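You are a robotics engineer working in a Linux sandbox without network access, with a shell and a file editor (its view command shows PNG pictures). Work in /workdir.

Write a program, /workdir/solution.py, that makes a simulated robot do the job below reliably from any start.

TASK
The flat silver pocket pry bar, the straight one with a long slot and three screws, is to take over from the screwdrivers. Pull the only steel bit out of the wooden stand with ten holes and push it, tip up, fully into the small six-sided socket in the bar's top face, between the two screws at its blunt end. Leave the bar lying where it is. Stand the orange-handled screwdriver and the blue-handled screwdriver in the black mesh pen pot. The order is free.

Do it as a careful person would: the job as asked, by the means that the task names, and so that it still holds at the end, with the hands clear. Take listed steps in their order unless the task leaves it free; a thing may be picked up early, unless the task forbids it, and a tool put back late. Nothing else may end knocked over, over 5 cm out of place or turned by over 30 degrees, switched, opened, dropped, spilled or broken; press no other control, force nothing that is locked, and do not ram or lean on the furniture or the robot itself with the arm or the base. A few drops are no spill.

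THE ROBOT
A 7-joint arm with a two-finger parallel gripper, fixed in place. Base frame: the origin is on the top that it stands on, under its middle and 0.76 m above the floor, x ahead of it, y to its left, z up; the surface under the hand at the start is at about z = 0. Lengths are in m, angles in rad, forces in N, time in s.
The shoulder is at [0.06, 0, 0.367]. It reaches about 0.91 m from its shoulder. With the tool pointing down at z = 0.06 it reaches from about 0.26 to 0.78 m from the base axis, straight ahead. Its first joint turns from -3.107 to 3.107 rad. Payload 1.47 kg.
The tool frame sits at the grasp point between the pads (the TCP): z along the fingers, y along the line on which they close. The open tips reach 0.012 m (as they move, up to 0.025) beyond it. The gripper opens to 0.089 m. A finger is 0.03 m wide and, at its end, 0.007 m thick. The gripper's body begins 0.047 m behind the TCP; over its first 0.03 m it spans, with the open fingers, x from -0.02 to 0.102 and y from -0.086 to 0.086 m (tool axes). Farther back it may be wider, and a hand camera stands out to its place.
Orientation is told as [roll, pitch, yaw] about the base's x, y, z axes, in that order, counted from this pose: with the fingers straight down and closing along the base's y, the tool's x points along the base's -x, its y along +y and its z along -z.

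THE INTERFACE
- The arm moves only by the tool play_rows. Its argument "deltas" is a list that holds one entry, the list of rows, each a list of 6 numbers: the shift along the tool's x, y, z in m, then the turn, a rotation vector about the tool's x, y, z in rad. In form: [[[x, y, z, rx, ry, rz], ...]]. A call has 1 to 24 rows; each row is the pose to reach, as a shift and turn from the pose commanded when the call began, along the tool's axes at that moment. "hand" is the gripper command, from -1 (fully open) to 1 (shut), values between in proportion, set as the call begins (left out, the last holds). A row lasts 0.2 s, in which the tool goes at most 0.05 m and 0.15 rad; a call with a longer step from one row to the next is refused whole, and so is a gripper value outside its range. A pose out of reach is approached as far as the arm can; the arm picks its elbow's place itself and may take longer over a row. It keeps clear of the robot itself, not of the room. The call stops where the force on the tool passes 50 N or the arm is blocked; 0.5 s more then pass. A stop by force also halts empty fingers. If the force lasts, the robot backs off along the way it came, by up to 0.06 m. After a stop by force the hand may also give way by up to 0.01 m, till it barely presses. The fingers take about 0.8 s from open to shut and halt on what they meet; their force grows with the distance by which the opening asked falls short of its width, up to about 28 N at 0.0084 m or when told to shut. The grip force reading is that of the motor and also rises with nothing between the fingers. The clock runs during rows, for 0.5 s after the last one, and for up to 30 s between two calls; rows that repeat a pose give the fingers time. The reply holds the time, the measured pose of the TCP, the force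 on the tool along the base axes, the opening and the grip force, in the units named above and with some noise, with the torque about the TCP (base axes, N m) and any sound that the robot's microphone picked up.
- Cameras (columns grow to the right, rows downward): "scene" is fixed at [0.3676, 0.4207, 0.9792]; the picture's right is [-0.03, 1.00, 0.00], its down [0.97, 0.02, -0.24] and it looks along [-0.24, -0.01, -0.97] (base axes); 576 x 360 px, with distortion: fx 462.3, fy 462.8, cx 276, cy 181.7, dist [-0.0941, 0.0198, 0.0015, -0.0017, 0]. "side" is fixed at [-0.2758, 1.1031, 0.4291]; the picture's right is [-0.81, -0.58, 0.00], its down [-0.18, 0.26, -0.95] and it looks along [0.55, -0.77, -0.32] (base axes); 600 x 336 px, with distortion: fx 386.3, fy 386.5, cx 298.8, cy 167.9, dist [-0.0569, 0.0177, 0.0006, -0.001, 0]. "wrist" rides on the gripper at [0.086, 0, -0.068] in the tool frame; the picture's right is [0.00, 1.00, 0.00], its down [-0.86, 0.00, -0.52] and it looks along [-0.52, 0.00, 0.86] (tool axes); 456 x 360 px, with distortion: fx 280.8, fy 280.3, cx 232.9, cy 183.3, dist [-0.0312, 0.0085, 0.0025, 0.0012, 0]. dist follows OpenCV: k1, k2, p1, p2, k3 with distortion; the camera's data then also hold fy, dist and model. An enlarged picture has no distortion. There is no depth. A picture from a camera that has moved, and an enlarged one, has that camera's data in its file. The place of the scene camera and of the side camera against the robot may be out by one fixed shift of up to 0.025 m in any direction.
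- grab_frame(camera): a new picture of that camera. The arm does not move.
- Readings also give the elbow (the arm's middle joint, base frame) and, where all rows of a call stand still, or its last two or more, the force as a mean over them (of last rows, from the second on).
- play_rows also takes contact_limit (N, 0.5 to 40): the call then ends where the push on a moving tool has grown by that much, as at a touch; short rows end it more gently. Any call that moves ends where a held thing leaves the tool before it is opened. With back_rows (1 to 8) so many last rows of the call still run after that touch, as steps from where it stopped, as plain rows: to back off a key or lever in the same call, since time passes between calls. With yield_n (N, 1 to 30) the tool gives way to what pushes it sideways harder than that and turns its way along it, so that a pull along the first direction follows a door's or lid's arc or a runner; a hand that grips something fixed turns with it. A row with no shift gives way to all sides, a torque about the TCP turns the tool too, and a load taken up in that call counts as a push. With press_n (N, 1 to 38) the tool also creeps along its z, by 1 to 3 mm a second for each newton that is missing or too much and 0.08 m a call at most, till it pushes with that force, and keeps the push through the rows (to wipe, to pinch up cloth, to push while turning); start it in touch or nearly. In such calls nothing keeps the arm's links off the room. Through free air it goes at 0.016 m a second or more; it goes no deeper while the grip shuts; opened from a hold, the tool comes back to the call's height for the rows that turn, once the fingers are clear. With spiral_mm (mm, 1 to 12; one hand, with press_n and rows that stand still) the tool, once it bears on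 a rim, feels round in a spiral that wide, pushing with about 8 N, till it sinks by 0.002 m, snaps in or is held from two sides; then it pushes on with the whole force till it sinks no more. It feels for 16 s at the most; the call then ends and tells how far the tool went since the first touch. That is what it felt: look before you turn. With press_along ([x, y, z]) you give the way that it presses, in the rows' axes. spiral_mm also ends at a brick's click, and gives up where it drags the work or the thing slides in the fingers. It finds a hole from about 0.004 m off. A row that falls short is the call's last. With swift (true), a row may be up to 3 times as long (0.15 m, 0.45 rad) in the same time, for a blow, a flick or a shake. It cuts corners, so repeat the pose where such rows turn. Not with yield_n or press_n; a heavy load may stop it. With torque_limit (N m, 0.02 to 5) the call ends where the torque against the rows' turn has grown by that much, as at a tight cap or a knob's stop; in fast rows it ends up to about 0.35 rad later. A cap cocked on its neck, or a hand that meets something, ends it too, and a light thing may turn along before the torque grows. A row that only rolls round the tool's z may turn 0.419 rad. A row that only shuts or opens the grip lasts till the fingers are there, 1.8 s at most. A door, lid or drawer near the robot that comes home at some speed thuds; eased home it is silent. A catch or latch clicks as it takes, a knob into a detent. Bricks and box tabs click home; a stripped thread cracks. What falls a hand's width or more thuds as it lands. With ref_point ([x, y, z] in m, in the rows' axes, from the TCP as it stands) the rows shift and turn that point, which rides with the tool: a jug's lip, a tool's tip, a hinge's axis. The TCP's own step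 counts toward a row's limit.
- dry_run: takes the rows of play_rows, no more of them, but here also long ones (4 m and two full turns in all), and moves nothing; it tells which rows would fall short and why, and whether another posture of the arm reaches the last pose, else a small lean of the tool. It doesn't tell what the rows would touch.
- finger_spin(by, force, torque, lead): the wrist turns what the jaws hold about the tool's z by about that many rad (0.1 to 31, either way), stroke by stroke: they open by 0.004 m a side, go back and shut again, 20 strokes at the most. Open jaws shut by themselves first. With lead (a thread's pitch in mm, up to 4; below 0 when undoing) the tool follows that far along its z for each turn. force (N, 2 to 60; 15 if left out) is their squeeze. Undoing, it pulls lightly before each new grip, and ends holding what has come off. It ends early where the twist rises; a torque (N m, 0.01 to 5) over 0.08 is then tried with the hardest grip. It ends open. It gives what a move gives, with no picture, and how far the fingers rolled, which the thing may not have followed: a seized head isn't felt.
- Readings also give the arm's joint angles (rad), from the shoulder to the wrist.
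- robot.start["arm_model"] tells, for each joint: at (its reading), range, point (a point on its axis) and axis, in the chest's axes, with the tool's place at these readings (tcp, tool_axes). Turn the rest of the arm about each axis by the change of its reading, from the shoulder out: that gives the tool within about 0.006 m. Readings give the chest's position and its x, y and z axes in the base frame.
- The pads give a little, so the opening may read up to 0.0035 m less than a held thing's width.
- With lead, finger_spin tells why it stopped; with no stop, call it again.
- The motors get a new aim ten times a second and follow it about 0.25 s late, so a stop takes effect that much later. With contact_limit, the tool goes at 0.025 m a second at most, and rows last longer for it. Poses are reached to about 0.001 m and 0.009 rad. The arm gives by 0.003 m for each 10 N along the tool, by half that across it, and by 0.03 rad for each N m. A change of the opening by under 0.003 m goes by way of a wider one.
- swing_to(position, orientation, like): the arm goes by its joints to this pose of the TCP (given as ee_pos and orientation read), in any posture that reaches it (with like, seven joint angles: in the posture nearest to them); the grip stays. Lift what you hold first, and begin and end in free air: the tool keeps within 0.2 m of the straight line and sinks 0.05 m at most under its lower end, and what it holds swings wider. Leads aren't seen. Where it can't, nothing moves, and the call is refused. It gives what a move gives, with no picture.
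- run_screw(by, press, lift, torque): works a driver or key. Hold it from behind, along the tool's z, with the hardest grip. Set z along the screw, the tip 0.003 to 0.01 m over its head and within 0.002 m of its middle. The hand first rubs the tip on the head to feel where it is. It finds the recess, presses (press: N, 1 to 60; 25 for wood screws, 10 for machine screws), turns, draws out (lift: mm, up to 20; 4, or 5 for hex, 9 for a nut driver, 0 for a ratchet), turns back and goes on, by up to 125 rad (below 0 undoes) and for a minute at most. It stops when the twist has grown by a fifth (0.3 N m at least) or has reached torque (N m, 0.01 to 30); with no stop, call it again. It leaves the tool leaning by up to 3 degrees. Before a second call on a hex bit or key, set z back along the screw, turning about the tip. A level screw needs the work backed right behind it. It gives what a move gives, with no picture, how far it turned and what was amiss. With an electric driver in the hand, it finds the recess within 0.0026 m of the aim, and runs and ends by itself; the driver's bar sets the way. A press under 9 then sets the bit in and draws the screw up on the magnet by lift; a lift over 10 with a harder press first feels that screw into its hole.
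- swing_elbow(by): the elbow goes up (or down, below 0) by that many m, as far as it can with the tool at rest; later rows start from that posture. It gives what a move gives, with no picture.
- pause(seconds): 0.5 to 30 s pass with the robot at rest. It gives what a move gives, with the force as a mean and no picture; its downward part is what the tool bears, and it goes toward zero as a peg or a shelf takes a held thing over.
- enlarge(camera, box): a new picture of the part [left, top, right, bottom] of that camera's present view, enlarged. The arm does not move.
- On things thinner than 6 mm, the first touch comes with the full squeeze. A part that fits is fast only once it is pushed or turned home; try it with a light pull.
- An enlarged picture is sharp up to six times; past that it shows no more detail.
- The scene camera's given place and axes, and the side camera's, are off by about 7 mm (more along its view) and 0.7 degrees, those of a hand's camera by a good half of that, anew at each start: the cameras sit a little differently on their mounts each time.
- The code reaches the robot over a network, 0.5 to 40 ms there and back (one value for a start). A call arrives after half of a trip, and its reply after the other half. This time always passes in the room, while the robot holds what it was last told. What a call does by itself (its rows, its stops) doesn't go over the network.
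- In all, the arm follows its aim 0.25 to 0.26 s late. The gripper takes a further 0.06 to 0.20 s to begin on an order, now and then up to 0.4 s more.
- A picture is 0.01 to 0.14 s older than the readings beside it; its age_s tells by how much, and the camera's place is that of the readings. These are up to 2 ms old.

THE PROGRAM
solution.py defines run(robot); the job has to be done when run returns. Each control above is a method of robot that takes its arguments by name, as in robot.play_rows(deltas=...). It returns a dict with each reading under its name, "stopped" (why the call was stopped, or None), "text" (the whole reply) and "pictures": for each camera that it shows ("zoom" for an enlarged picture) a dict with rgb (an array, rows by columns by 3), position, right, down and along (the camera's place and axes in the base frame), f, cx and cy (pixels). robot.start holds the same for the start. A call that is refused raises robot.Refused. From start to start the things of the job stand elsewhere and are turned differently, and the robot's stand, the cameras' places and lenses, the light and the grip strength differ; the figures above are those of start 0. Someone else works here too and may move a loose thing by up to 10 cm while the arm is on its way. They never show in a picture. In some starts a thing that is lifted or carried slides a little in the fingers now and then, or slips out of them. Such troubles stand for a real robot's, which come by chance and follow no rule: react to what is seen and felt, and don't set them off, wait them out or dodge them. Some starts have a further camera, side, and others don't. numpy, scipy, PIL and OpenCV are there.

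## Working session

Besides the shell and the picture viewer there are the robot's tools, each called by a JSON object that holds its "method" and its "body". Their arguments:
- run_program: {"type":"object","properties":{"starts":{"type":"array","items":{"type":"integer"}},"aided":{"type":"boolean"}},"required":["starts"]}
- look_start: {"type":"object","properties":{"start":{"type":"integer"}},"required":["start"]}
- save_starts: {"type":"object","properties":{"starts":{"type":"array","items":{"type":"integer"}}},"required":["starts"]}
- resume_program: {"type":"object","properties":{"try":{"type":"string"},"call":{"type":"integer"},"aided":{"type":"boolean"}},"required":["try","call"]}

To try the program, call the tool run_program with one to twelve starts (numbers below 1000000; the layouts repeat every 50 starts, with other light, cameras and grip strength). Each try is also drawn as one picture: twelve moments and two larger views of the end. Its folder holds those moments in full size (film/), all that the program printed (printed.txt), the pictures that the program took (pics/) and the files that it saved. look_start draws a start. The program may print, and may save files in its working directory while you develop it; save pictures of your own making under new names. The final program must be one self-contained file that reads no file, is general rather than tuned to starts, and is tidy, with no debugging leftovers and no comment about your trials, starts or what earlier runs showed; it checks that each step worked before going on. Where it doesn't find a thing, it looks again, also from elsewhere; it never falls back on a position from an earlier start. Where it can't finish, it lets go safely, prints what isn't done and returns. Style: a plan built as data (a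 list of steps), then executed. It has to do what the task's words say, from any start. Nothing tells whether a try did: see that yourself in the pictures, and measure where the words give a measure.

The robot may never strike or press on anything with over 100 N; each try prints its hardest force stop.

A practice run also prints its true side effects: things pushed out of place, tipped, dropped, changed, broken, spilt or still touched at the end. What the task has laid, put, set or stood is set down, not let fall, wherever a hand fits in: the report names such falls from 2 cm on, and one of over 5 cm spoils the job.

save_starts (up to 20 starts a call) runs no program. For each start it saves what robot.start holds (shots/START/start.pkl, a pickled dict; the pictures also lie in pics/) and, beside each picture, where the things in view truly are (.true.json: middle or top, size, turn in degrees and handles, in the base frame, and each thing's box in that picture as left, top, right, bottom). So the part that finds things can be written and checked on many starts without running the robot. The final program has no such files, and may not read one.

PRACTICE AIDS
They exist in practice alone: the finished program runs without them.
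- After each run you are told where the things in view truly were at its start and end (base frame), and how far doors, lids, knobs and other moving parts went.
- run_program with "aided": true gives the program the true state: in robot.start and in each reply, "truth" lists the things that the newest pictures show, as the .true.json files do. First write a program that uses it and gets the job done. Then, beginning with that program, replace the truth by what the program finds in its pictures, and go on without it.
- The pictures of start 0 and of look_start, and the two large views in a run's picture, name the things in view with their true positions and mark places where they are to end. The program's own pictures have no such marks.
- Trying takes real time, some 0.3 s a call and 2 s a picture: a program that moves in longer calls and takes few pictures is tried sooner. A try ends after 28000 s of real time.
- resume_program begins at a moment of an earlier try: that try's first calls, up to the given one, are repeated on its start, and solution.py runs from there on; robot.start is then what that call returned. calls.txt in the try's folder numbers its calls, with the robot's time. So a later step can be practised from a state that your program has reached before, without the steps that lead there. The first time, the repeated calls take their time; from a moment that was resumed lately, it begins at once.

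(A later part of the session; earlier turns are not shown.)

```bash
cd /workdir; ls; ls src dev runs; wc -l src/*.py; cat src/00_head.py src/10_geometry.py
```

```text
dev
pics
runs
shots
solution.py
src
start0
dev:
base.py
ex1.py
ex2.py
ex3.py
ex4.py
ex5.py
ex6.py
ex7.py
ex8.py
ex9.py
lib.py
m.py
mont.py
o1.txt
o2.txt
scene0.png
scene1.png
scene2.png
summ.py
t1.py
t2.py
t3.py
t4.py
t5.py
tr.py
v.png
v2.png
wrap.py

runs:
003_start0
004_start0
005_start0
006_start0
007_start0
008_start0
008_start1
008_start2
008_start3
009_start4
009_start5
009_start6
009_start7
009_start8
009_start9
010_start0
010_start20
010_start5
010_start6
011_start0
012_start0
012_start2
012_start4
012_start6
012_start7
012_start9
013_start0
013_start2
013_start4
013_start6
013_start7
013_start9

src:
00_head.py
10_geometry.py
20_arm.py
30_vision.py
40_eyes.py
50_job.py
   47 src/00_head.py
  112 src/10_geometry.py
  205 src/20_arm.py
  173 src/30_vision.py
  155 src/40_eyes.py
  199 src/50_job.py
  891 total
"""Seat the steel bit in the pry bar's socket and stand the two screwdrivers in the pen pot.

Things are found by matching their outlines in top-down maps made from the cameras' pictures: roughly with
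the scene camera, then closely with the wrist camera. Hand poses are chosen from many candidates by reach
and clearance. The job is the list of steps in PLAN; every step is checked and, if need be, done again.
Lengths are in m, angles in rad, forces in N.
"""
from collections import namedtuple
from itertools import product

import cv2
import numpy as np
from scipy.optimize import least_squares
from scipy.spatial.distance import cdist
from scipy.spatial.transform import Rotation

# The hand and the arm.
FULL_OPEN = 0.089
FINGER_REACH = 0.025        # finger tips beyond the TCP, with the jaws nearly shut
FINGER_HALF_WIDTH = 0.015
STRETCHED = 0.5             # elbow angle below which the arm counts as fully stretched

# The things of the job.
STAND_TOP = 0.019
STAND_HOLES = np.array([(0.024 * i, y, 0.0) for i in range(-2, 3) for y in (0.013, -0.013)])
BIT_LENGTH = 0.025
BIT_SUNK = 0.009            # depth of the stand's holes
BIT_OUT = 0.0096            # how far the held bit's foot stands out beyond the finger tips
BAR_TOP = 0.0095
SOCKET = np.array([0.053, 0.0, 0.0])
SOCKET_MOUTH = 0.0075       # across flats
SOCKET_FLOOR = 0.0028
DRIVER_AXIS = 0.0115        # height of a lying screwdriver's axis
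DRIVER_TIP = 0.086          # from its middle
DRIVER_PROFILE = np.array([(-0.086, 0.008), (-0.081, 0.0125), (-0.033, 0.0128), (-0.017, 0.0092), (-0.007, 0.009),
                           (0.002, 0.011), (0.006, 0.011), (0.0061, 0.003), (0.086, 0.003)])
POT_HEIGHT = 0.098
POT_RADIUS = 0.04
POT_FLOOR = 0.006

Held = namedtuple("Held", "name pose width")     # pose in the tool frame; least opening while it is still there


class Snag(Exception):
    """Something did not work out as intended; the step may be tried again."""


UP = np.array([0.0, 0.0, 1.0])
TOOL_DOWN = np.diag([-1.0, 1.0, -1.0])


def unit(v):
    return v / np.linalg.norm(v, axis=-1, keepdims=True)


def heading(angle):
    """Level unit vector(s) at an angle from the base's x."""
    return np.stack([np.cos(angle), np.sin(angle), np.zeros_like(angle)], -1)


def bearing(v):
    return np.arctan2(v[..., 1], v[..., 0])


def wrap(angle, period=2 * np.pi):
    return (angle + period / 2) % period - period / 2


def turn(axis, angle):
    return Rotation.from_rotvec(np.asarray(axis) * np.asarray(angle)[..., None]).as_matrix()


def pose(position, axes):
    T = np.eye(4)
    T[:3, :3], T[:3, 3] = axes, position
    return T


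def frame(position, x, z):
    return pose(position, np.c_[x, np.cross(z, x), z])


def shifted(T, by):
    return pose(T[:3, 3] + by, T[:3, :3])


def carry(T, points):
    """Points given in the frame(s) T, expressed in the frame that T is given in."""
    return np.asarray(points) @ np.swapaxes(T[..., :3, :3], -1, -2) + (T[..., None, :3, 3] if T.ndim > 2 else T[:3, 3])


def level(position, z, yaw=0.0):
    """A thing's frame, flat at a height."""
    return pose([position[0], position[1], z], turn(UP, yaw))


def onto_level(origin, through, z):
    """Where the lines from an origin through points meet a height."""
    return origin + (through - origin) * (z - origin[..., 2:]) / (through - origin)[..., 2:]


def upright(position, yaw):
    """Tool pose with the fingers straight down."""
    return pose(position, turn(UP, yaw) @ TOOL_DOWN)


class Kinematics:
    """Batched forward and inverse kinematics, built from the robot's own arm model."""

    def __init__(self, start):
        model = start["arm_model"]
        chest = pose(start["chest position"], np.array(start["chest axes"]).T)
        self.zero = np.array(model["at"])
        self.low, self.high = np.array(model["range"]).T
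        self.points = carry(chest, model["point"])
        self.axes = unit(np.array(model["axis"]) @ chest[:3, :3].T)
        self.tool = chest @ pose(model["tcp"], Rotation.from_matrix(np.array(model["tool_axes"]).T).as_matrix())
        self.shoulder = self.points[1]

    def forward(self, q):
        """Tool poses, joint points and joint axes for joint angles of shape (n, 7)."""
        R, p = np.tile(np.eye(3), (len(q), 1, 1)), np.zeros((len(q), 3))
        points, axes = [], []
        for j in range(7):
            points.append(R @ self.points[j] + p)
            axes.append(R @ self.axes[j])
            R = R @ turn(self.axes[j], q[:, j] - self.zero[j])
            p = points[j] - R @ self.points[j]
        T = np.tile(np.eye(4), (len(q), 1, 1))
        T[:, :3, :3], T[:, :3, 3] = R @ self.tool[:3, :3], R @ self.tool[:3, 3] + p
        return T, np.stack(points, 1), np.stack(axes, 1)

    def solve(self, targets, q=None, rounds=30):
        """Joint angles for tool poses (n, 4, 4) and whether each is met; elbow up unless seeds are given."""
        fresh = q is None
        if fresh:
            q = np.tile([0.0, 0.5, 0.0, 1.7, 0.0, 0.9, 0.0], (len(targets), 1))
            q[:, 0] = bearing(targets[:, :3, 3] - 0.2 * targets[:, :3, 2] - self.shoulder)
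            spin = np.swapaxes(self.forward(q)[0][:, :3, :3], 1, 2) @ targets[:, :3, :3]
            q[:, 6] = np.arctan2(spin[:, 1, 0] - spin[:, 0, 1], spin[:, 0, 0] + spin[:, 1, 1])
        for i in range(rounds + 1):
            T, points, axes = self.forward(q)
            twist = Rotation.from_matrix(targets[:, :3, :3] @ np.swapaxes(T[:, :3, :3], 1, 2)).as_rotvec()
            error = np.c_[targets[:, :3, 3] - T[:, :3, 3], 0.3 * twist]
            if i == rounds:
                break
            J = np.swapaxes(np.concatenate([np.cross(axes, T[:, None, :3, 3] - points), 0.3 * axes], 2), 1, 2)
            inverse = np.swapaxes(J, 1, 2) @ np.linalg.inv(J @ np.swapaxes(J, 1, 2) + 3e-4 * np.eye(6))
            drift = np.zeros_like(q)
            if fresh and i < rounds - 8:
                drift[:, [2, 4]] = -q[:, [2, 4]] * [0.25, 0.1]
            step = drift + (inverse @ (error - (J @ drift[..., None])[..., 0])[..., None])[..., 0]
            q = q + step / np.maximum(1, np.abs(step).max(1, keepdims=True) / 0.4)
            if fresh:
                q[:, 6] = wrap(q[:, 6])
            q[:, :6] = np.clip(q[:, :6], self.low[:6] + 0.05, self.high[:6] - 0.05)
            q[:, 3] = np.maximum(q[:, 3], STRETCHED)
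        inside = (q[:, 6] > self.low[6] + 0.1) & (q[:, 6] < self.high[6] - 0.1)
        return q, inside & (np.linalg.norm(error, axis=1) < 0.001)
```

```bash
cd /workdir; cat src/20_arm.py
```

```text
class Arm:
    """The robot's controls, in terms of tool poses in the base frame."""

    def __init__(self, robot):
        self.robot = robot
        self.model = Kinematics(robot.start)
        self.note(robot.start)

    def note(self, reply):
        self.reply = reply
        self.pose = pose(reply["ee_pos"], Rotation.from_euler("xyz", reply["orientation"]).as_matrix() @ TOOL_DOWN)
        self.joints = np.array(reply["joint angles"])
        self.opening = reply["opening"]

    def play(self, rows, **options):
        self.note(self.robot.play_rows(deltas=[np.asarray(rows, float).tolist()], **options))

    def offset(self, target):
        relative = np.linalg.inv(self.pose) @ target
        return np.r_[relative[:3, 3], Rotation.from_matrix(relative[:3, :3]).as_rotvec()]

    def move(self, target, step=0.02, **options):
        """Straight to a pose, by rows of at most `step`; tells whether the move was stopped."""
        for _ in range(8):
            whole = self.offset(target)
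            count = int(max(np.linalg.norm(whole[:3]) / step, np.linalg.norm(whole[3:]) / 0.1)) + 1
            self.play([whole * (i + 1) / count for i in range(min(count, 24))], **options)
            if self.reply["stopped"] or count <= 24:
                break
        return bool(self.reply["stopped"])

    def reach(self, target, step=0.02, **options):
        """A move that has to arrive."""
        self.move(target, step, **options)
        if np.linalg.norm(self.offset(target)[:3]) > 0.005:
            raise Snag("a move ended short: %s" % (self.reply["stopped"] or "out of reach"))

    def touch(self, target, step=0.001, force=2.5):
        """Feel toward a pose; tells whether something was touched."""
        return self.move(target, step, contact_limit=force)

    def aim(self, point, goal, within, tries=10):
        """Bring a point that rides with the tool over a goal; the joints move in small steps, so this may take a few tries."""
        for _ in range(tries):
            miss = (goal - carry(self.pose, point)) * [1, 1, 0]
            if np.linalg.norm(miss) < within:
                return
            self.play([np.r_[miss @ self.pose[:3, :3], 0, 0, 0]] * 2)

    def rise(self, by, step=0.02):
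        self.move(shifted(self.pose, by * UP), step)

    def grip(self, width):
        self.play(np.zeros((3, 6)), hand=float(np.clip(1 - 2 * width / FULL_OPEN, -1, 1)))
        if width > 0 and abs(self.opening - width) > 0.004 or width <= 0:
            self.play(np.zeros((3, 6)))

    def rest(self, seconds=0.5):
        """Stand still; gives the mean force on the tool."""
        self.note(self.robot.pause(seconds=seconds))
        return np.array(self.reply.get("mean force", self.reply["wrist_force"]))

    def can_follow(self, poses):
        reply = self.robot.dry_run(deltas=[[self.offset(T).tolist() for T in poses]])
        return "would fall short" not in reply["text"]

    def swing(self, joints):
        """By the joints to a posture, in pieces short enough to keep the tool near a straight line."""
        start = self.joints
        pieces = int(np.abs((joints - start) * [1, 1, 1, 1, 0.7, 0.7, 0.3]).max() / 0.9) + 1
        for i in range(pieces):
            q = start + (joints - start) * (i + 1) / pieces
            T = self.model.forward(q[None])[0][0]
            angles = Rotation.from_matrix(T[:3, :3] @ TOOL_DOWN).as_euler("xyz")
            self.note(self.robot.swing_to(position=T[:3, 3].tolist(), orientation=angles.tolist(), like=q.tolist()))
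            if self.reply["stopped"]:
                raise Snag("a swing was stopped: %s" % self.reply["stopped"])


def balls(points, radius):
    points = np.atleast_2d(points)
    return np.c_[points, np.broadcast_to(radius, len(points))]


def placed(T, spheres):
    return np.c_[carry(T, spheres[:, :3]), spheres[:, 3]]


def ring(radius, z, count):
    return heading(np.linspace(0, 2 * np.pi, count, endpoint=False)) * radius + z * UP


def driver_radius(x):
    return np.interp(x, *DRIVER_PROFILE.T)


def hand_balls(opening):
    """The hand as spheres in the tool frame: (fingers, everything behind them)."""
    y = opening / 2
    fingers = [(x, s * (y + r), z, r) for s in (-1, 1) for x in (-0.011, 0, 0.011)
               for z, r in ((0.021, 0.004), (0.01, 0.005), (-0.003, 0.006), (-0.016, 0.007))]
    body = [(0, s * out, z, r) for s in (-1, 1)
            for out, z, r in ((y + 0.016, -0.03, 0.017), (0.7 * y + 0.032, -0.055, 0.02), (0.025, -0.075, 0.026),
                              (0.015, -0.115, 0.038))]
    body += [(0, 0, -0.16, 0.045), (0, 0, -0.22, 0.05), (0.086, 0, -0.072, 0.026), (0.06, 0, -0.115, 0.02)]
    return np.array(fingers), np.array(body)


_along = np.linspace(-0.078, 0.083, 15)
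DRIVER_BALLS = balls(np.outer(_along, [1, 0, 0]), driver_radius(_along))
BULK = {
    "stand": np.vstack([balls(STAND_HOLES * [1.05, 1.1, 1] - 0.008 * UP, 0.014), balls(STAND_HOLES + 0.011 * UP, 0.005)]),
    "bar": np.vstack([balls([(x, 0, -0.005) for x in np.linspace(-0.07, 0.07, 13)], 0.009), balls(SOCKET + 0.013 * UP, 0.006)]),
    "pot": balls(np.vstack([ring(POT_RADIUS - 0.002, z, 28) for z in (-0.002, -0.025, -0.05)]), 0.002),
    "upright bit": balls([(0, 0, 0.004), (0, 0, 0.012)], 0.004),
    "orange": DRIVER_BALLS,
    "blue": DRIVER_BALLS,
}
MOUNT = np.vstack([
    balls([(x, y, 0.05) for x in np.linspace(-0.09, 0.09, 5) for y in np.linspace(-0.09, 0.17, 6)], 0.06),
    balls([(-0.105, 0.17, z) for z in np.arange(0.1, 0.95, 0.05)], 0.045),
    balls([(0.06, 0.0, z) for z in (0.15, 0.22, 0.29, 0.36)], 0.075),
])


class Planner:
    """Chooses among hand paths by reach and clearance, and takes the arm to their starts."""

    def __init__(self, arm, things):
        self.arm, self.things = arm, things
        self.load = np.zeros((0, 4))    # what the hand holds, as spheres in the tool frame

    def obstacles(self, without=()):
        return np.vstack([MOUNT] + [placed(T, BULK[name]) for name, T in self.things.items() if name not in without])

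    def clearance(self, q, opening, without=(), floor=None):
        """Least gap to the known things for each posture. All but the fingers also keep above the table's clutter."""
        T, points, _ = self.arm.model.forward(q)
        fingers, body = hand_balls(opening)
        front = np.vstack([fingers, self.load])
        forearm = [points[:, 3] + (points[:, 5] - points[:, 3]) * t for t in (0.4, 0.7, 1.0)]
        centres = np.concatenate([carry(T, front[:, :3]), carry(T, body[:, :3]), np.stack(forearm, 1)], 1)
        radii = np.r_[front[:, 3], body[:, 3], [0.05] * 3]
        lowest = np.r_[[-1.0 if floor is None else floor] * len(front), [0.025] * len(body), [0.09] * 3]
        gaps = centres[..., 2] - radii - lowest
        others = self.obstacles(without)
        for i in range(len(radii)):
            gaps[:, i] = np.minimum(gaps[:, i], (cdist(centres[:, i], others[:, :3]) - others[:, 3]).min(1) - radii[i])
        return gaps.min(1)

    def rank(self, paths, costs, opening, without=(), margin=0.003, comfort=0.02):
        """(index, first posture) of the paths that can be followed, best first."""
        paths, costs = np.array(paths), np.array(costs, float)
        alive = np.arange(len(paths))
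        gap, strain = np.full(len(paths), comfort), np.zeros(len(paths))
        q = first = None
        for k in range(paths.shape[1]):
            if not len(alive):
                return []
            before = q
            q, good = self.arm.model.solve(paths[alive, k], q, 30 if q is None else 10)
            first = q if first is None else first
            for posture in [q] if before is None else [q, (q + before) / 2]:
                gap[alive] = np.minimum(gap[alive], self.clearance(posture, opening, without))
            awkward = (np.maximum(0.8 - q[:, 3], 0) + np.maximum(q[:, 3] - 2.7, 0) + np.maximum(np.abs(q[:, 6]) - 2.7, 0)
                       + np.maximum(np.abs(q[:, 5] - 0.9) - 0.9, 0) + 0.2 * np.abs(q[:, 2]) + 0.1 * np.abs(q[:, 4]))
            strain[alive] = np.maximum(strain[alive], awkward)
            good &= gap[alive] > margin
            alive, q = alive[good], q[good]
        total = (costs[alive] + 1.5 * strain[alive] + 2 * (1 - gap[alive] / comfort)
                 + 0.06 * np.linalg.norm(first[alive] - self.arm.joints, axis=1))
        return [(alive[i], first[alive[i]]) for i in np.argsort(total)]

    def route(self, goal):
        """Postures on the way to a goal: direct if that is clear, else with the arm lifted about its shoulder."""
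        start, opening = self.arm.joints, self.arm.opening
        lift = np.array([0, -1.0, 0, 0, 0, 0, 0])
        ends = np.array([start, goal])
        front = np.vstack([hand_balls(opening)[0], self.load])
        lowest = (carry(self.arm.model.forward(ends)[0], front[:, :3])[..., 2] - front[:, 3]).min()
        needed = min(0.02, self.clearance(ends, opening).min() - 0.002)
        floor = min(0.07, lowest - 0.01) - needed
        for a, b in sorted(product((0, 0.15, 0.3, 0.5), repeat=2), key=lambda ab: sum(ab) + np.count_nonzero(ab)):
            stops = [start + a * lift] * (a > 0) + [goal + b * lift] * (b > 0) + [goal]
            way = np.vstack([np.linspace(p, q, 16) for p, q in zip([start] + stops, stops)])
            if self.clearance(way, opening, floor=floor).min() > needed:
                return stops
        return None

    def go(self, paths, costs, opening, what, **limits):
        """Take the arm to the start of the best path that can be followed; gives that path's index."""
        for index, q in self.rank(paths, costs, opening, **limits)[:8]:
            stops = self.route(q)
            if stops is None:
                continue
            try:
                for stop in stops:
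                    self.arm.swing(stop)
            except self.arm.robot.Refused:
                continue
            if len(paths[index]) == 1 or self.arm.can_follow(paths[index][1:]):
                return index
        raise Snag("no clear way to %s" % what)
```

```bash
cd /workdir; cat src/30_vision.py src/40_eyes.py
```

```text
def project(K, camera, points):
    local = carry(np.linalg.inv(camera), points) @ K.T
    return local[..., :2] / np.maximum(local[..., 2:], 1e-6)


class View:
    """A picture with its camera's pose (x right, y down, z along the view), as given and as corrected."""

    def __init__(self, picture, correction=np.eye(4)):
        self.rgb = picture["rgb"].astype(np.float32)
        self.size = np.array(self.rgb.shape[1::-1])
        self.given = pose(picture["position"], np.c_[picture["right"], picture["down"], picture["along"]])
        self.camera = self.given @ correction
        self.K = np.array([[picture["f"], 0, picture["cx"]], [0, picture["f"], picture["cy"]], [0, 0, 1]])

    def flatten(self, plane, half, pitch):
        """The picture laid onto a frame's x-y plane, `half` cells to each side, and which cells it covers."""
        local = np.linalg.inv(self.camera) @ plane
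        cells = np.array([[pitch, 0, -half * pitch], [0, pitch, -half * pitch], [0, 0, 1]])
        H, size = self.K @ local[:3, [0, 1, 3]] @ cells, (2 * half + 1,) * 2
        shrink = pitch * self.K[0, 0] / np.linalg.norm(local[:3, 3])
        rgb = cv2.GaussianBlur(self.rgb, (0, 0), 0.4 * shrink) if shrink > 1.2 else self.rgb
        flags = cv2.WARP_INVERSE_MAP | cv2.INTER_LINEAR
        covered = cv2.warpPerspective(np.ones(rgb.shape[:2], np.float32), H, size, flags=flags)
        return cv2.warpPerspective(rgb, H, size, flags=flags, borderMode=cv2.BORDER_REPLICATE), covered


def blur(image, sigma):
    return cv2.GaussianBlur(image, (0, 0), sigma)


def edge_field(rgb):
    """Edge directions as (cos, sin) of twice their angle: about 1 long on a clean edge of either polarity."""
    level = blur(np.sqrt(rgb + 6) / 4.5, 0.8)
    gx, gy = cv2.Sobel(level, cv2.CV_32F, 1, 0) / 8, cv2.Sobel(level, cv2.CV_32F, 0, 1) / 8
    energy = (gx * gx + gy * gy).mean(2)
    field = np.dstack([(gx * gx - gy * gy).mean(2), 2 * (gx * gy).mean(2)])
    return field / (0.5 * energy + 1.3 * blur(energy, 2.5) + 0.012 ** 2)[..., None]


def tint(hue, spread, saturation):
    def share(rgb):
        h, s, v = cv2.split(cv2.cvtColor(blur(rgb, 0.8) / 255, cv2.COLOR_RGB2HSV))
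        return (np.clip(2 - np.abs(wrap(h - hue, 360)) / spread, 0, 1) * np.clip((s - saturation) / 0.15, 0, 1)
                * np.clip(v / 0.06 - 0.5, 0, 1))
    return share


def light(rgb):
    level = rgb.min(2)
    return np.tanh((level - blur(level, 12)) / 40)


def circle(radius, x=0.0, y=0.0, corners=32):
    return ring(radius, 0, corners)[:, :2] + (x, y)


def box(left, right, half_width):
    return np.array([(left, -half_width), (right, -half_width), (right, half_width), (left, half_width)])


def stroke(points):
    """An open line, as a polygon that goes there and back."""
    return np.vstack([points, points[-2:0:-1]])


def mirrored(profile):
    return np.vstack([profile, profile[::-1] * [1, -1]])


class Shape:
    """A thing seen from above, as marks (height, colour or None for an outline, polygons) that all have to show."""

    def __init__(self, period, *marks):
        self.period, self.marks = period, marks
        self.reach = max(np.linalg.norm(polygon, axis=1).max() for mark in marks for polygon in mark[2])

    def extent(self, T, margin=0.0):
        """Points that span the shape, with a margin, at a pose."""
        points = np.vstack([np.c_[p, np.full(len(p), z)] for z, _, polygons in self.marks for p in polygons])
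        return (carry(T, points) + ring(margin, 0, 4)[:, None]).reshape(-1, 3)

    def stencil(self, mark, yaw, half, pitch):
        _, colour, polygons = mark
        polygons = [polygon @ turn(UP, yaw)[:2, :2].T / pitch + half for polygon in polygons]
        image = np.zeros((2 * half + 1, 2 * half + 1, 1 if colour else 2), np.float32)
        if colour:
            inside = cv2.fillPoly(image[..., 0], [np.rint(p * 16).astype(np.int32) for p in polygons], 1, shift=4)
            around = cv2.dilate(inside, np.ones((7, 7))) - cv2.dilate(inside, np.ones((3, 3)))
            return (inside / inside.sum() - around / around.sum())[..., None]
        starts = np.vstack(polygons)
        sides = np.vstack([np.roll(polygon, -1, 0) for polygon in polygons]) - starts
        lengths = np.linalg.norm(sides, axis=1)
        side = np.repeat(np.arange(len(sides)), np.ceil(lengths).astype(int))
        counts = np.bincount(side)[side]
        points = starts[side] + sides[side] * ((np.arange(len(side)) - np.searchsorted(side, side) + 0.5) / counts)[:, None]
        values = -heading(2 * bearing(sides))[side, :2] * (lengths[side] / counts / lengths.sum())[:, None]
        cells, rest = points.astype(int), points % 1
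        for step in product((0, 1), repeat=2):
            share = np.abs(1 - np.array(step) - rest).prod(1, keepdims=True)
            np.add.at(image, (cells[:, 1] + step[1], cells[:, 0] + step[0]), values * share)
        return image

    def scores(self, view, plane, span, pitch, yaws, pool=1):
        """The fit at each yaw and each cell within `span` cells of the plane's origin; a cell is `pool` pitches wide."""
        half = int(self.reach / pitch / pool) + 5
        total = np.ones((len(yaws), 2 * span + 1, 2 * span + 1), np.float32)
        for mark in self.marks:
            rgb, covered = view.flatten(shifted(plane, mark[0] * plane[:3, 2]), (span + half) * pool, pitch)
            layer = (np.atleast_3d((mark[1] or edge_field)(rgb)) * covered[..., None]).astype(np.float32)
            layer = np.atleast_3d(blur(layer, 0.4 * pool)[::pool, ::pool] if pool > 1 else layer).copy()
            for i, yaw in enumerate(yaws):
                total[i] *= np.maximum(cv2.matchTemplate(layer, self.stencil(mark, yaw, half, pitch * pool), cv2.TM_CCORR), 0.02)
        return total ** (1 / len(self.marks))

    def search(self, view, plane, radius, pitch, swing=np.pi, count=1):
        """The best fits near a pose and in its plane, as (score, pose)."""
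        pool = 2 if radius > 25 * pitch else 1
        cell = pool * pitch
        step, span = 2 * cell / self.reach, int(radius / cell) + 1
        if swing >= self.period / 2:
            yaws = np.linspace(0, self.period, int(self.period / step) + 1, endpoint=False)
        else:
            yaws = np.arange(-np.ceil(swing / step), np.ceil(swing / step) + 1) * step
        total = self.scores(view, plane, span, pitch, yaws, pool)
        best, fits = total.max(0), []
        for _ in range(count):
            row, column = np.unravel_index(best.argmax(), best.shape)
            guess = pose([(column - span) * cell, (row - span) * cell, 0], turn(UP, yaws[total[:, row, column].argmax()]))
            fits.append(self.polish(view, plane @ guess, pitch, pool + 1))
            cv2.circle(best, (int(column), int(row)), int(0.6 * self.reach / cell), -1, -1)
        return sorted(fits, key=lambda fit: -fit[0])

    def polish(self, view, plane, pitch, span):
        step = pitch / self.reach
        total = self.scores(view, plane, span, pitch, np.arange(-span, span + 1) * step if self.period else np.zeros(1))
        top = np.array(np.unravel_index(total.argmax(), total.shape))
        place = top - (np.array(total.shape) - 1) / 2
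        for axis, ahead in enumerate(np.eye(3, dtype=int)):
            if 0 < top[axis] < total.shape[axis] - 1:
                a, b, c = (total[tuple(top + k * ahead)] for k in (-1, 0, 1))
                place[axis] += (a - c) / (2 * (a - 2 * b + c) - 1e-9)
        return float(total.max()), plane @ pose([place[2] * pitch, place[1] * pitch, 0], turn(UP, place[0] * step))


def driver_shape(colour):
    return Shape(2 * np.pi, (0, None, [mirrored(DRIVER_PROFILE[:7])]), (0, None, [box(0.006, DRIVER_TIP, 0.003)]),
                 (0, colour, [mirrored(DRIVER_PROFILE[:4])]))


BAR_OUTLINE = np.array([(-63, 9), (-63, -9), (30, -9), (78, -9), (78, -2.5), (67.3, -2.5), (67.3, 2.5), (78, 2.5), (78, 9),
                        (47.3, 9), (48.8, 5.8), (47, 3.3), (43, 1.6), (32, 9)]) / 1000
BAR_SCREWS = [circle(0.0041, -0.049), circle(0.0041, 0.0365, -0.001), circle(0.0041, 0.0616)]
HEXAGON = circle(SOCKET_MOUTH / np.sqrt(3), corners=6)[:, ::-1]
SHAPES = {
    "stand": Shape(np.pi, (0, None, [box(-0.064, 0.064, 0.028)]), (0, None, [circle(0.0041, x, y) for x, y, _ in STAND_HOLES])),
    "bar": Shape(2 * np.pi, (0, None, [BAR_OUTLINE]), (0, light, [box(-0.063, 0.007, 0.009)]),
                 (0, light, [box(0.007, 0.078, 0.009)]),
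                 (0, None, [box(x, x, 0.008) for x in (-0.078, -0.063, 0.078)]),
                 (0, None, BAR_SCREWS + [HEXAGON + SOCKET[:2], box(-0.037, 0.024, 0.004)])),
    "pot": Shape(0, (0, None, [circle(POT_RADIUS)]), (POT_FLOOR - POT_HEIGHT, None, [circle(POT_RADIUS - 0.001)])),
    "orange": driver_shape(tint(12, 9, 0.45)),
    "blue": driver_shape(tint(212, 28, 0.2)),
}
HOLE = Shape(0, (0, None, [circle(0.0041)]))
STAR = Shape(np.pi / 3, (0, None, [circle(1, corners=24) * np.tile([0.00172, 0.00145, 0.00125, 0.00145], 6)[:, None]]))
FOOT = Shape(0, (0, None, [stroke(0.0034 * heading(np.linspace(-0.9, 0.9, 9))[:, :2])]))
MOUTH = Shape(np.pi / 3, (0, None, [HEXAGON]))
BLUNT_END = Shape(2 * np.pi, (0, None, [screw - SOCKET[:2] for screw in BAR_SCREWS[1:]]),
                  (0, None, [stroke(BAR_OUTLINE[2:]) - SOCKET[:2]]))
LEVELS = {"stand": STAND_TOP, "bar": BAR_TOP, "pot": POT_HEIGHT, "orange": DRIVER_AXIS, "blue": DRIVER_AXIS}


SURE = {"stand": 0.45, "bar": 0.45, "pot": 0.33, "orange": 0.42, "blue": 0.36}


class Eyes:
    """Takes pictures, and keeps the places of the things and the wrist camera's calibration up to date."""

    def __init__(self, arm, planner):
        self.arm, self.planner, self.things = arm, planner, planner.things
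        self.lenses = {name: View(picture) for name, picture in arm.robot.start["pictures"].items()}
        self.mount = np.linalg.inv(arm.pose) @ self.lenses["wrist"].given
        self.corrections = {name: np.eye(4) for name in self.lenses}
        self.lifted = set()     # things that no longer lie on the table

    def shoot(self, points=None, camera="wrist"):
        """A new picture, enlarged round the given points."""
        lens, correction = self.lenses[camera], self.corrections[camera]
        half = middle = lens.size / 2
        if points is not None:
            uv = project(lens.K, (self.arm.pose @ self.mount if camera == "wrist" else lens.given) @ correction, points)
            half = half * np.clip((np.ptp(uv, axis=0) / lens.size).max(), 1 / 6, 1)
            middle = np.clip((uv.min(0) + uv.max(0)) / 2, half, lens.size - half)
        window = np.rint(np.r_[middle - half, middle + half]).astype(int).tolist()
        return View(self.arm.robot.enlarge(camera=camera, box=window)["pictures"]["zoom"], correction)

    def in_sight(self, points):
        """The share of the points that the wrist camera sees past the hand and its load."""
        lens, camera = self.lenses["wrist"], self.mount @ self.corrections["wrist"]
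        points = carry(np.linalg.inv(self.arm.pose), points)
        inside = np.all(np.abs(project(lens.K, camera, points) / lens.size - 0.5) < 0.5, 1)
        hand = np.vstack([*hand_balls(self.arm.opening), self.planner.load])
        towards = hand[:, :3] - camera[:3, 3]
        along = unit(points - camera[:3, 3]) @ towards.T
        hidden = (along > 0.04) & ((towards ** 2).sum(1) - along ** 2 < (hand[:, 3] + 0.003) ** 2)
        return np.mean(inside & ~hidden.any(1))

    def look_at(self, point, distance=0.3, slant=0.0, yaw=None, aside=0.0):
        """Point the wrist camera at a place, if possible at the given slant from the vertical and the given tool yaw."""
        paths, costs = [], []
        for angle, lean, far in product(np.arange(18) * np.pi / 9, (-0.12, 0.2, 0.54, 0.8), (1.0, 1.25)):
            T = upright(np.zeros(3), angle) @ pose(np.zeros(3), turn([0, 1, 0], 0.54 - lean))
            target = carry(T @ self.mount, unit(np.array([aside, -0.12, 1.0])) * distance * far)
            paths.append([shifted(T, point - target)])
            costs.append(abs(lean - 0.12 - slant) + (far - 1) + (0 if yaw is None else abs(wrap(angle - yaw))))
        self.planner.go(paths, costs, self.arm.opening, "look at a thing", margin=0.02, comfort=0.04)
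        self.arm.rest()

    def confirm(self, name, guess, camera="wrist"):
        """Check a guess in an enlargement; notes the thing's pose if it is there."""
        shape = SHAPES[name]
        view = self.shoot(shape.extent(guess, 0.022), camera)
        seeds = [guess @ level([0, 0], 0, yaw) for yaw in ((0, np.pi) if name == "bar" else (0,))]
        score, fit = max((shape.search(view, seed, 0.018, 0.001, 0.08)[0] for seed in seeds), key=lambda fit: fit[0])
        if score > SURE[name]:
            self.things[name] = fit
        return score > SURE[name]

    def spot(self, name, view, centre, radius, camera="wrist", count=2):
        """Search a wide picture for a thing, nearer places first."""
        fits = SHAPES[name].search(view, level(centre, LEVELS[name]), radius, 0.002, count=count)
        fits.sort(key=lambda fit: 0.3 * np.linalg.norm(fit[1][:2, 3] - centre[:2]) - fit[0])
        return any(score > 0.5 * SURE[name] and self.confirm(name, guess, camera) for score, guess in fits)

    def middle(self):
        """The middle of the work: among the things found, else where the scene camera looks."""
        if len(self.things) > 1:
            return np.mean([T[:3, 3] for T in self.things.values()], 0) * [1, 1, 0]
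        camera = self.lenses["scene"].given
        return onto_level(camera[:3, 3], camera[:3, 3] + camera[:3, 2], 0.0)

    def survey(self, names):
        """Find things anywhere: with the scene camera, then with both cameras from several places of the arm."""
        missing = list(names)
        for offset in [None, np.zeros(3), *ring(0.16, 0, 4)]:
            if offset is not None:
                try:
                    self.look_at(self.middle() + offset, 0.45)
                except Snag:
                    continue
            for camera in ("scene",) if offset is None else ("wrist", "scene"):
                view = self.shoot(camera=camera)
                missing = [name for name in missing if not self.spot(name, view, self.middle(), 0.44, camera, 5)]
                if not missing:
                    return
        raise Snag("not found: %s" % ", ".join(missing))

    def refresh(self):
        """Update all the things that the wrist camera has in view; gives the names of those seen."""
        view, seen = self.shoot(), set()
        for name, T in list(self.things.items()):
            if name in SHAPES and name not in self.lifted and self.in_sight(SHAPES[name].extent(T)) > 0.85:
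                score, fit = SHAPES[name].search(view, T, 0.04, 0.0015, 0.1)[0]
                if score > SURE[name]:
                    self.things[name] = fit
                if score > SURE[name] or self.spot(name, view, T[:3, 3], 0.13):
                    seen.add(name)
        return seen

    def inspect(self, name, **how):
        """Get a thing's exact pose from close by, wherever it has gone."""
        for _ in range(3):
            if name in self.things:
                self.look_at(self.things[name][:3, 3], **how)
                if name in self.refresh() and self.confirm(name, self.things[name]):
                    return self.things[name]
            self.survey([name])
            how = dict(how, slant=0.4, yaw=bearing(-self.arm.pose[:3, 0]) + 2)
        raise Snag("the %s is not to be seen clearly" % name)

    def holes(self):
        """An enlargement of the stand, with the score and the place of each of its holes."""
        view = self.shoot(SHAPES["stand"].extent(self.things["stand"], 0.012))
        score, stand = SHAPES["stand"].search(view, self.things["stand"], 0.016, 0.0012, 0.06)[0]
        if score < 0.8 * SURE["stand"]:
            raise Snag("the stand is not where it was")
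        self.things["stand"] = stand
        fits = [HOLE.search(view, level(hole, STAND_TOP), 0.003, 0.0003)[0] for hole in carry(stand, STAND_HOLES)]
        return view, np.array([fit[0] for fit in fits]), np.array([fit[1][:3, 3] for fit in fits])

    def calibrate(self):
        """Correct the wrist camera's pose so that the stand's holes lie in the same places from every side."""
        rough = dict(self.things)
        centre = self.inspect("stand")[:3, 3]
        shift = centre - rough["stand"][:3, 3]
        if np.linalg.norm(shift) < 0.04:
            self.things.update({name: shifted(T, shift) for name, T in rough.items() if self.things[name] is T})
        sights, yaw = [self.holes()], bearing(-self.arm.pose[:3, 0])
        for side, distance, aside in ((-1, 0.22, -0.35), (0, 0.165, 0.0), (1, 0.22, 0.35)):
            self.look_at(centre, distance, 0.42, yaw + 2.1 * side, aside)
            sights.append(self.holes())
        given = np.array([view.given for view, _, _ in sights])
        rays = np.array([carry(np.linalg.inv(view.camera), places) for view, _, places in sights])
        clear = np.array([scores > 0.75 * np.median(scores) for _, scores, _ in sights])[..., None]

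        def correction(x):
            return pose(x[:3], Rotation.from_rotvec(x[3:]).as_matrix())

        def misfit(x):
            cameras = given @ correction(x)
            places = onto_level(cameras[:, None, :3, 3], carry(cameras, rays), STAND_TOP)
            mean = (places * clear).sum(0) / np.maximum(clear.sum(0), 1)
            return np.r_[(places - mean)[clear[..., 0], :2].ravel() / 0.00015, x[:3] / 0.004, x[3:] / 0.007]

        fit = least_squares(misfit, np.zeros(6), loss="soft_l1", x_scale=0.004)
        if clear.sum() < 20 or np.percentile(np.abs(fit.fun), 80) > 3:
            raise Snag("the views of the stand do not agree")
        self.corrections["wrist"] = correction(fit.x)
        self.holes()

    def star(self, tip, radius=0.003):
        """Look closely for an upright bit's star-shaped tip; gives its score and pose."""
        self.arm.rest()
        view = self.shoot(tip + ring(0.015, 0, 4))
        return STAR.search(view, level(tip, tip[2]), radius, 0.00012)[0]
```

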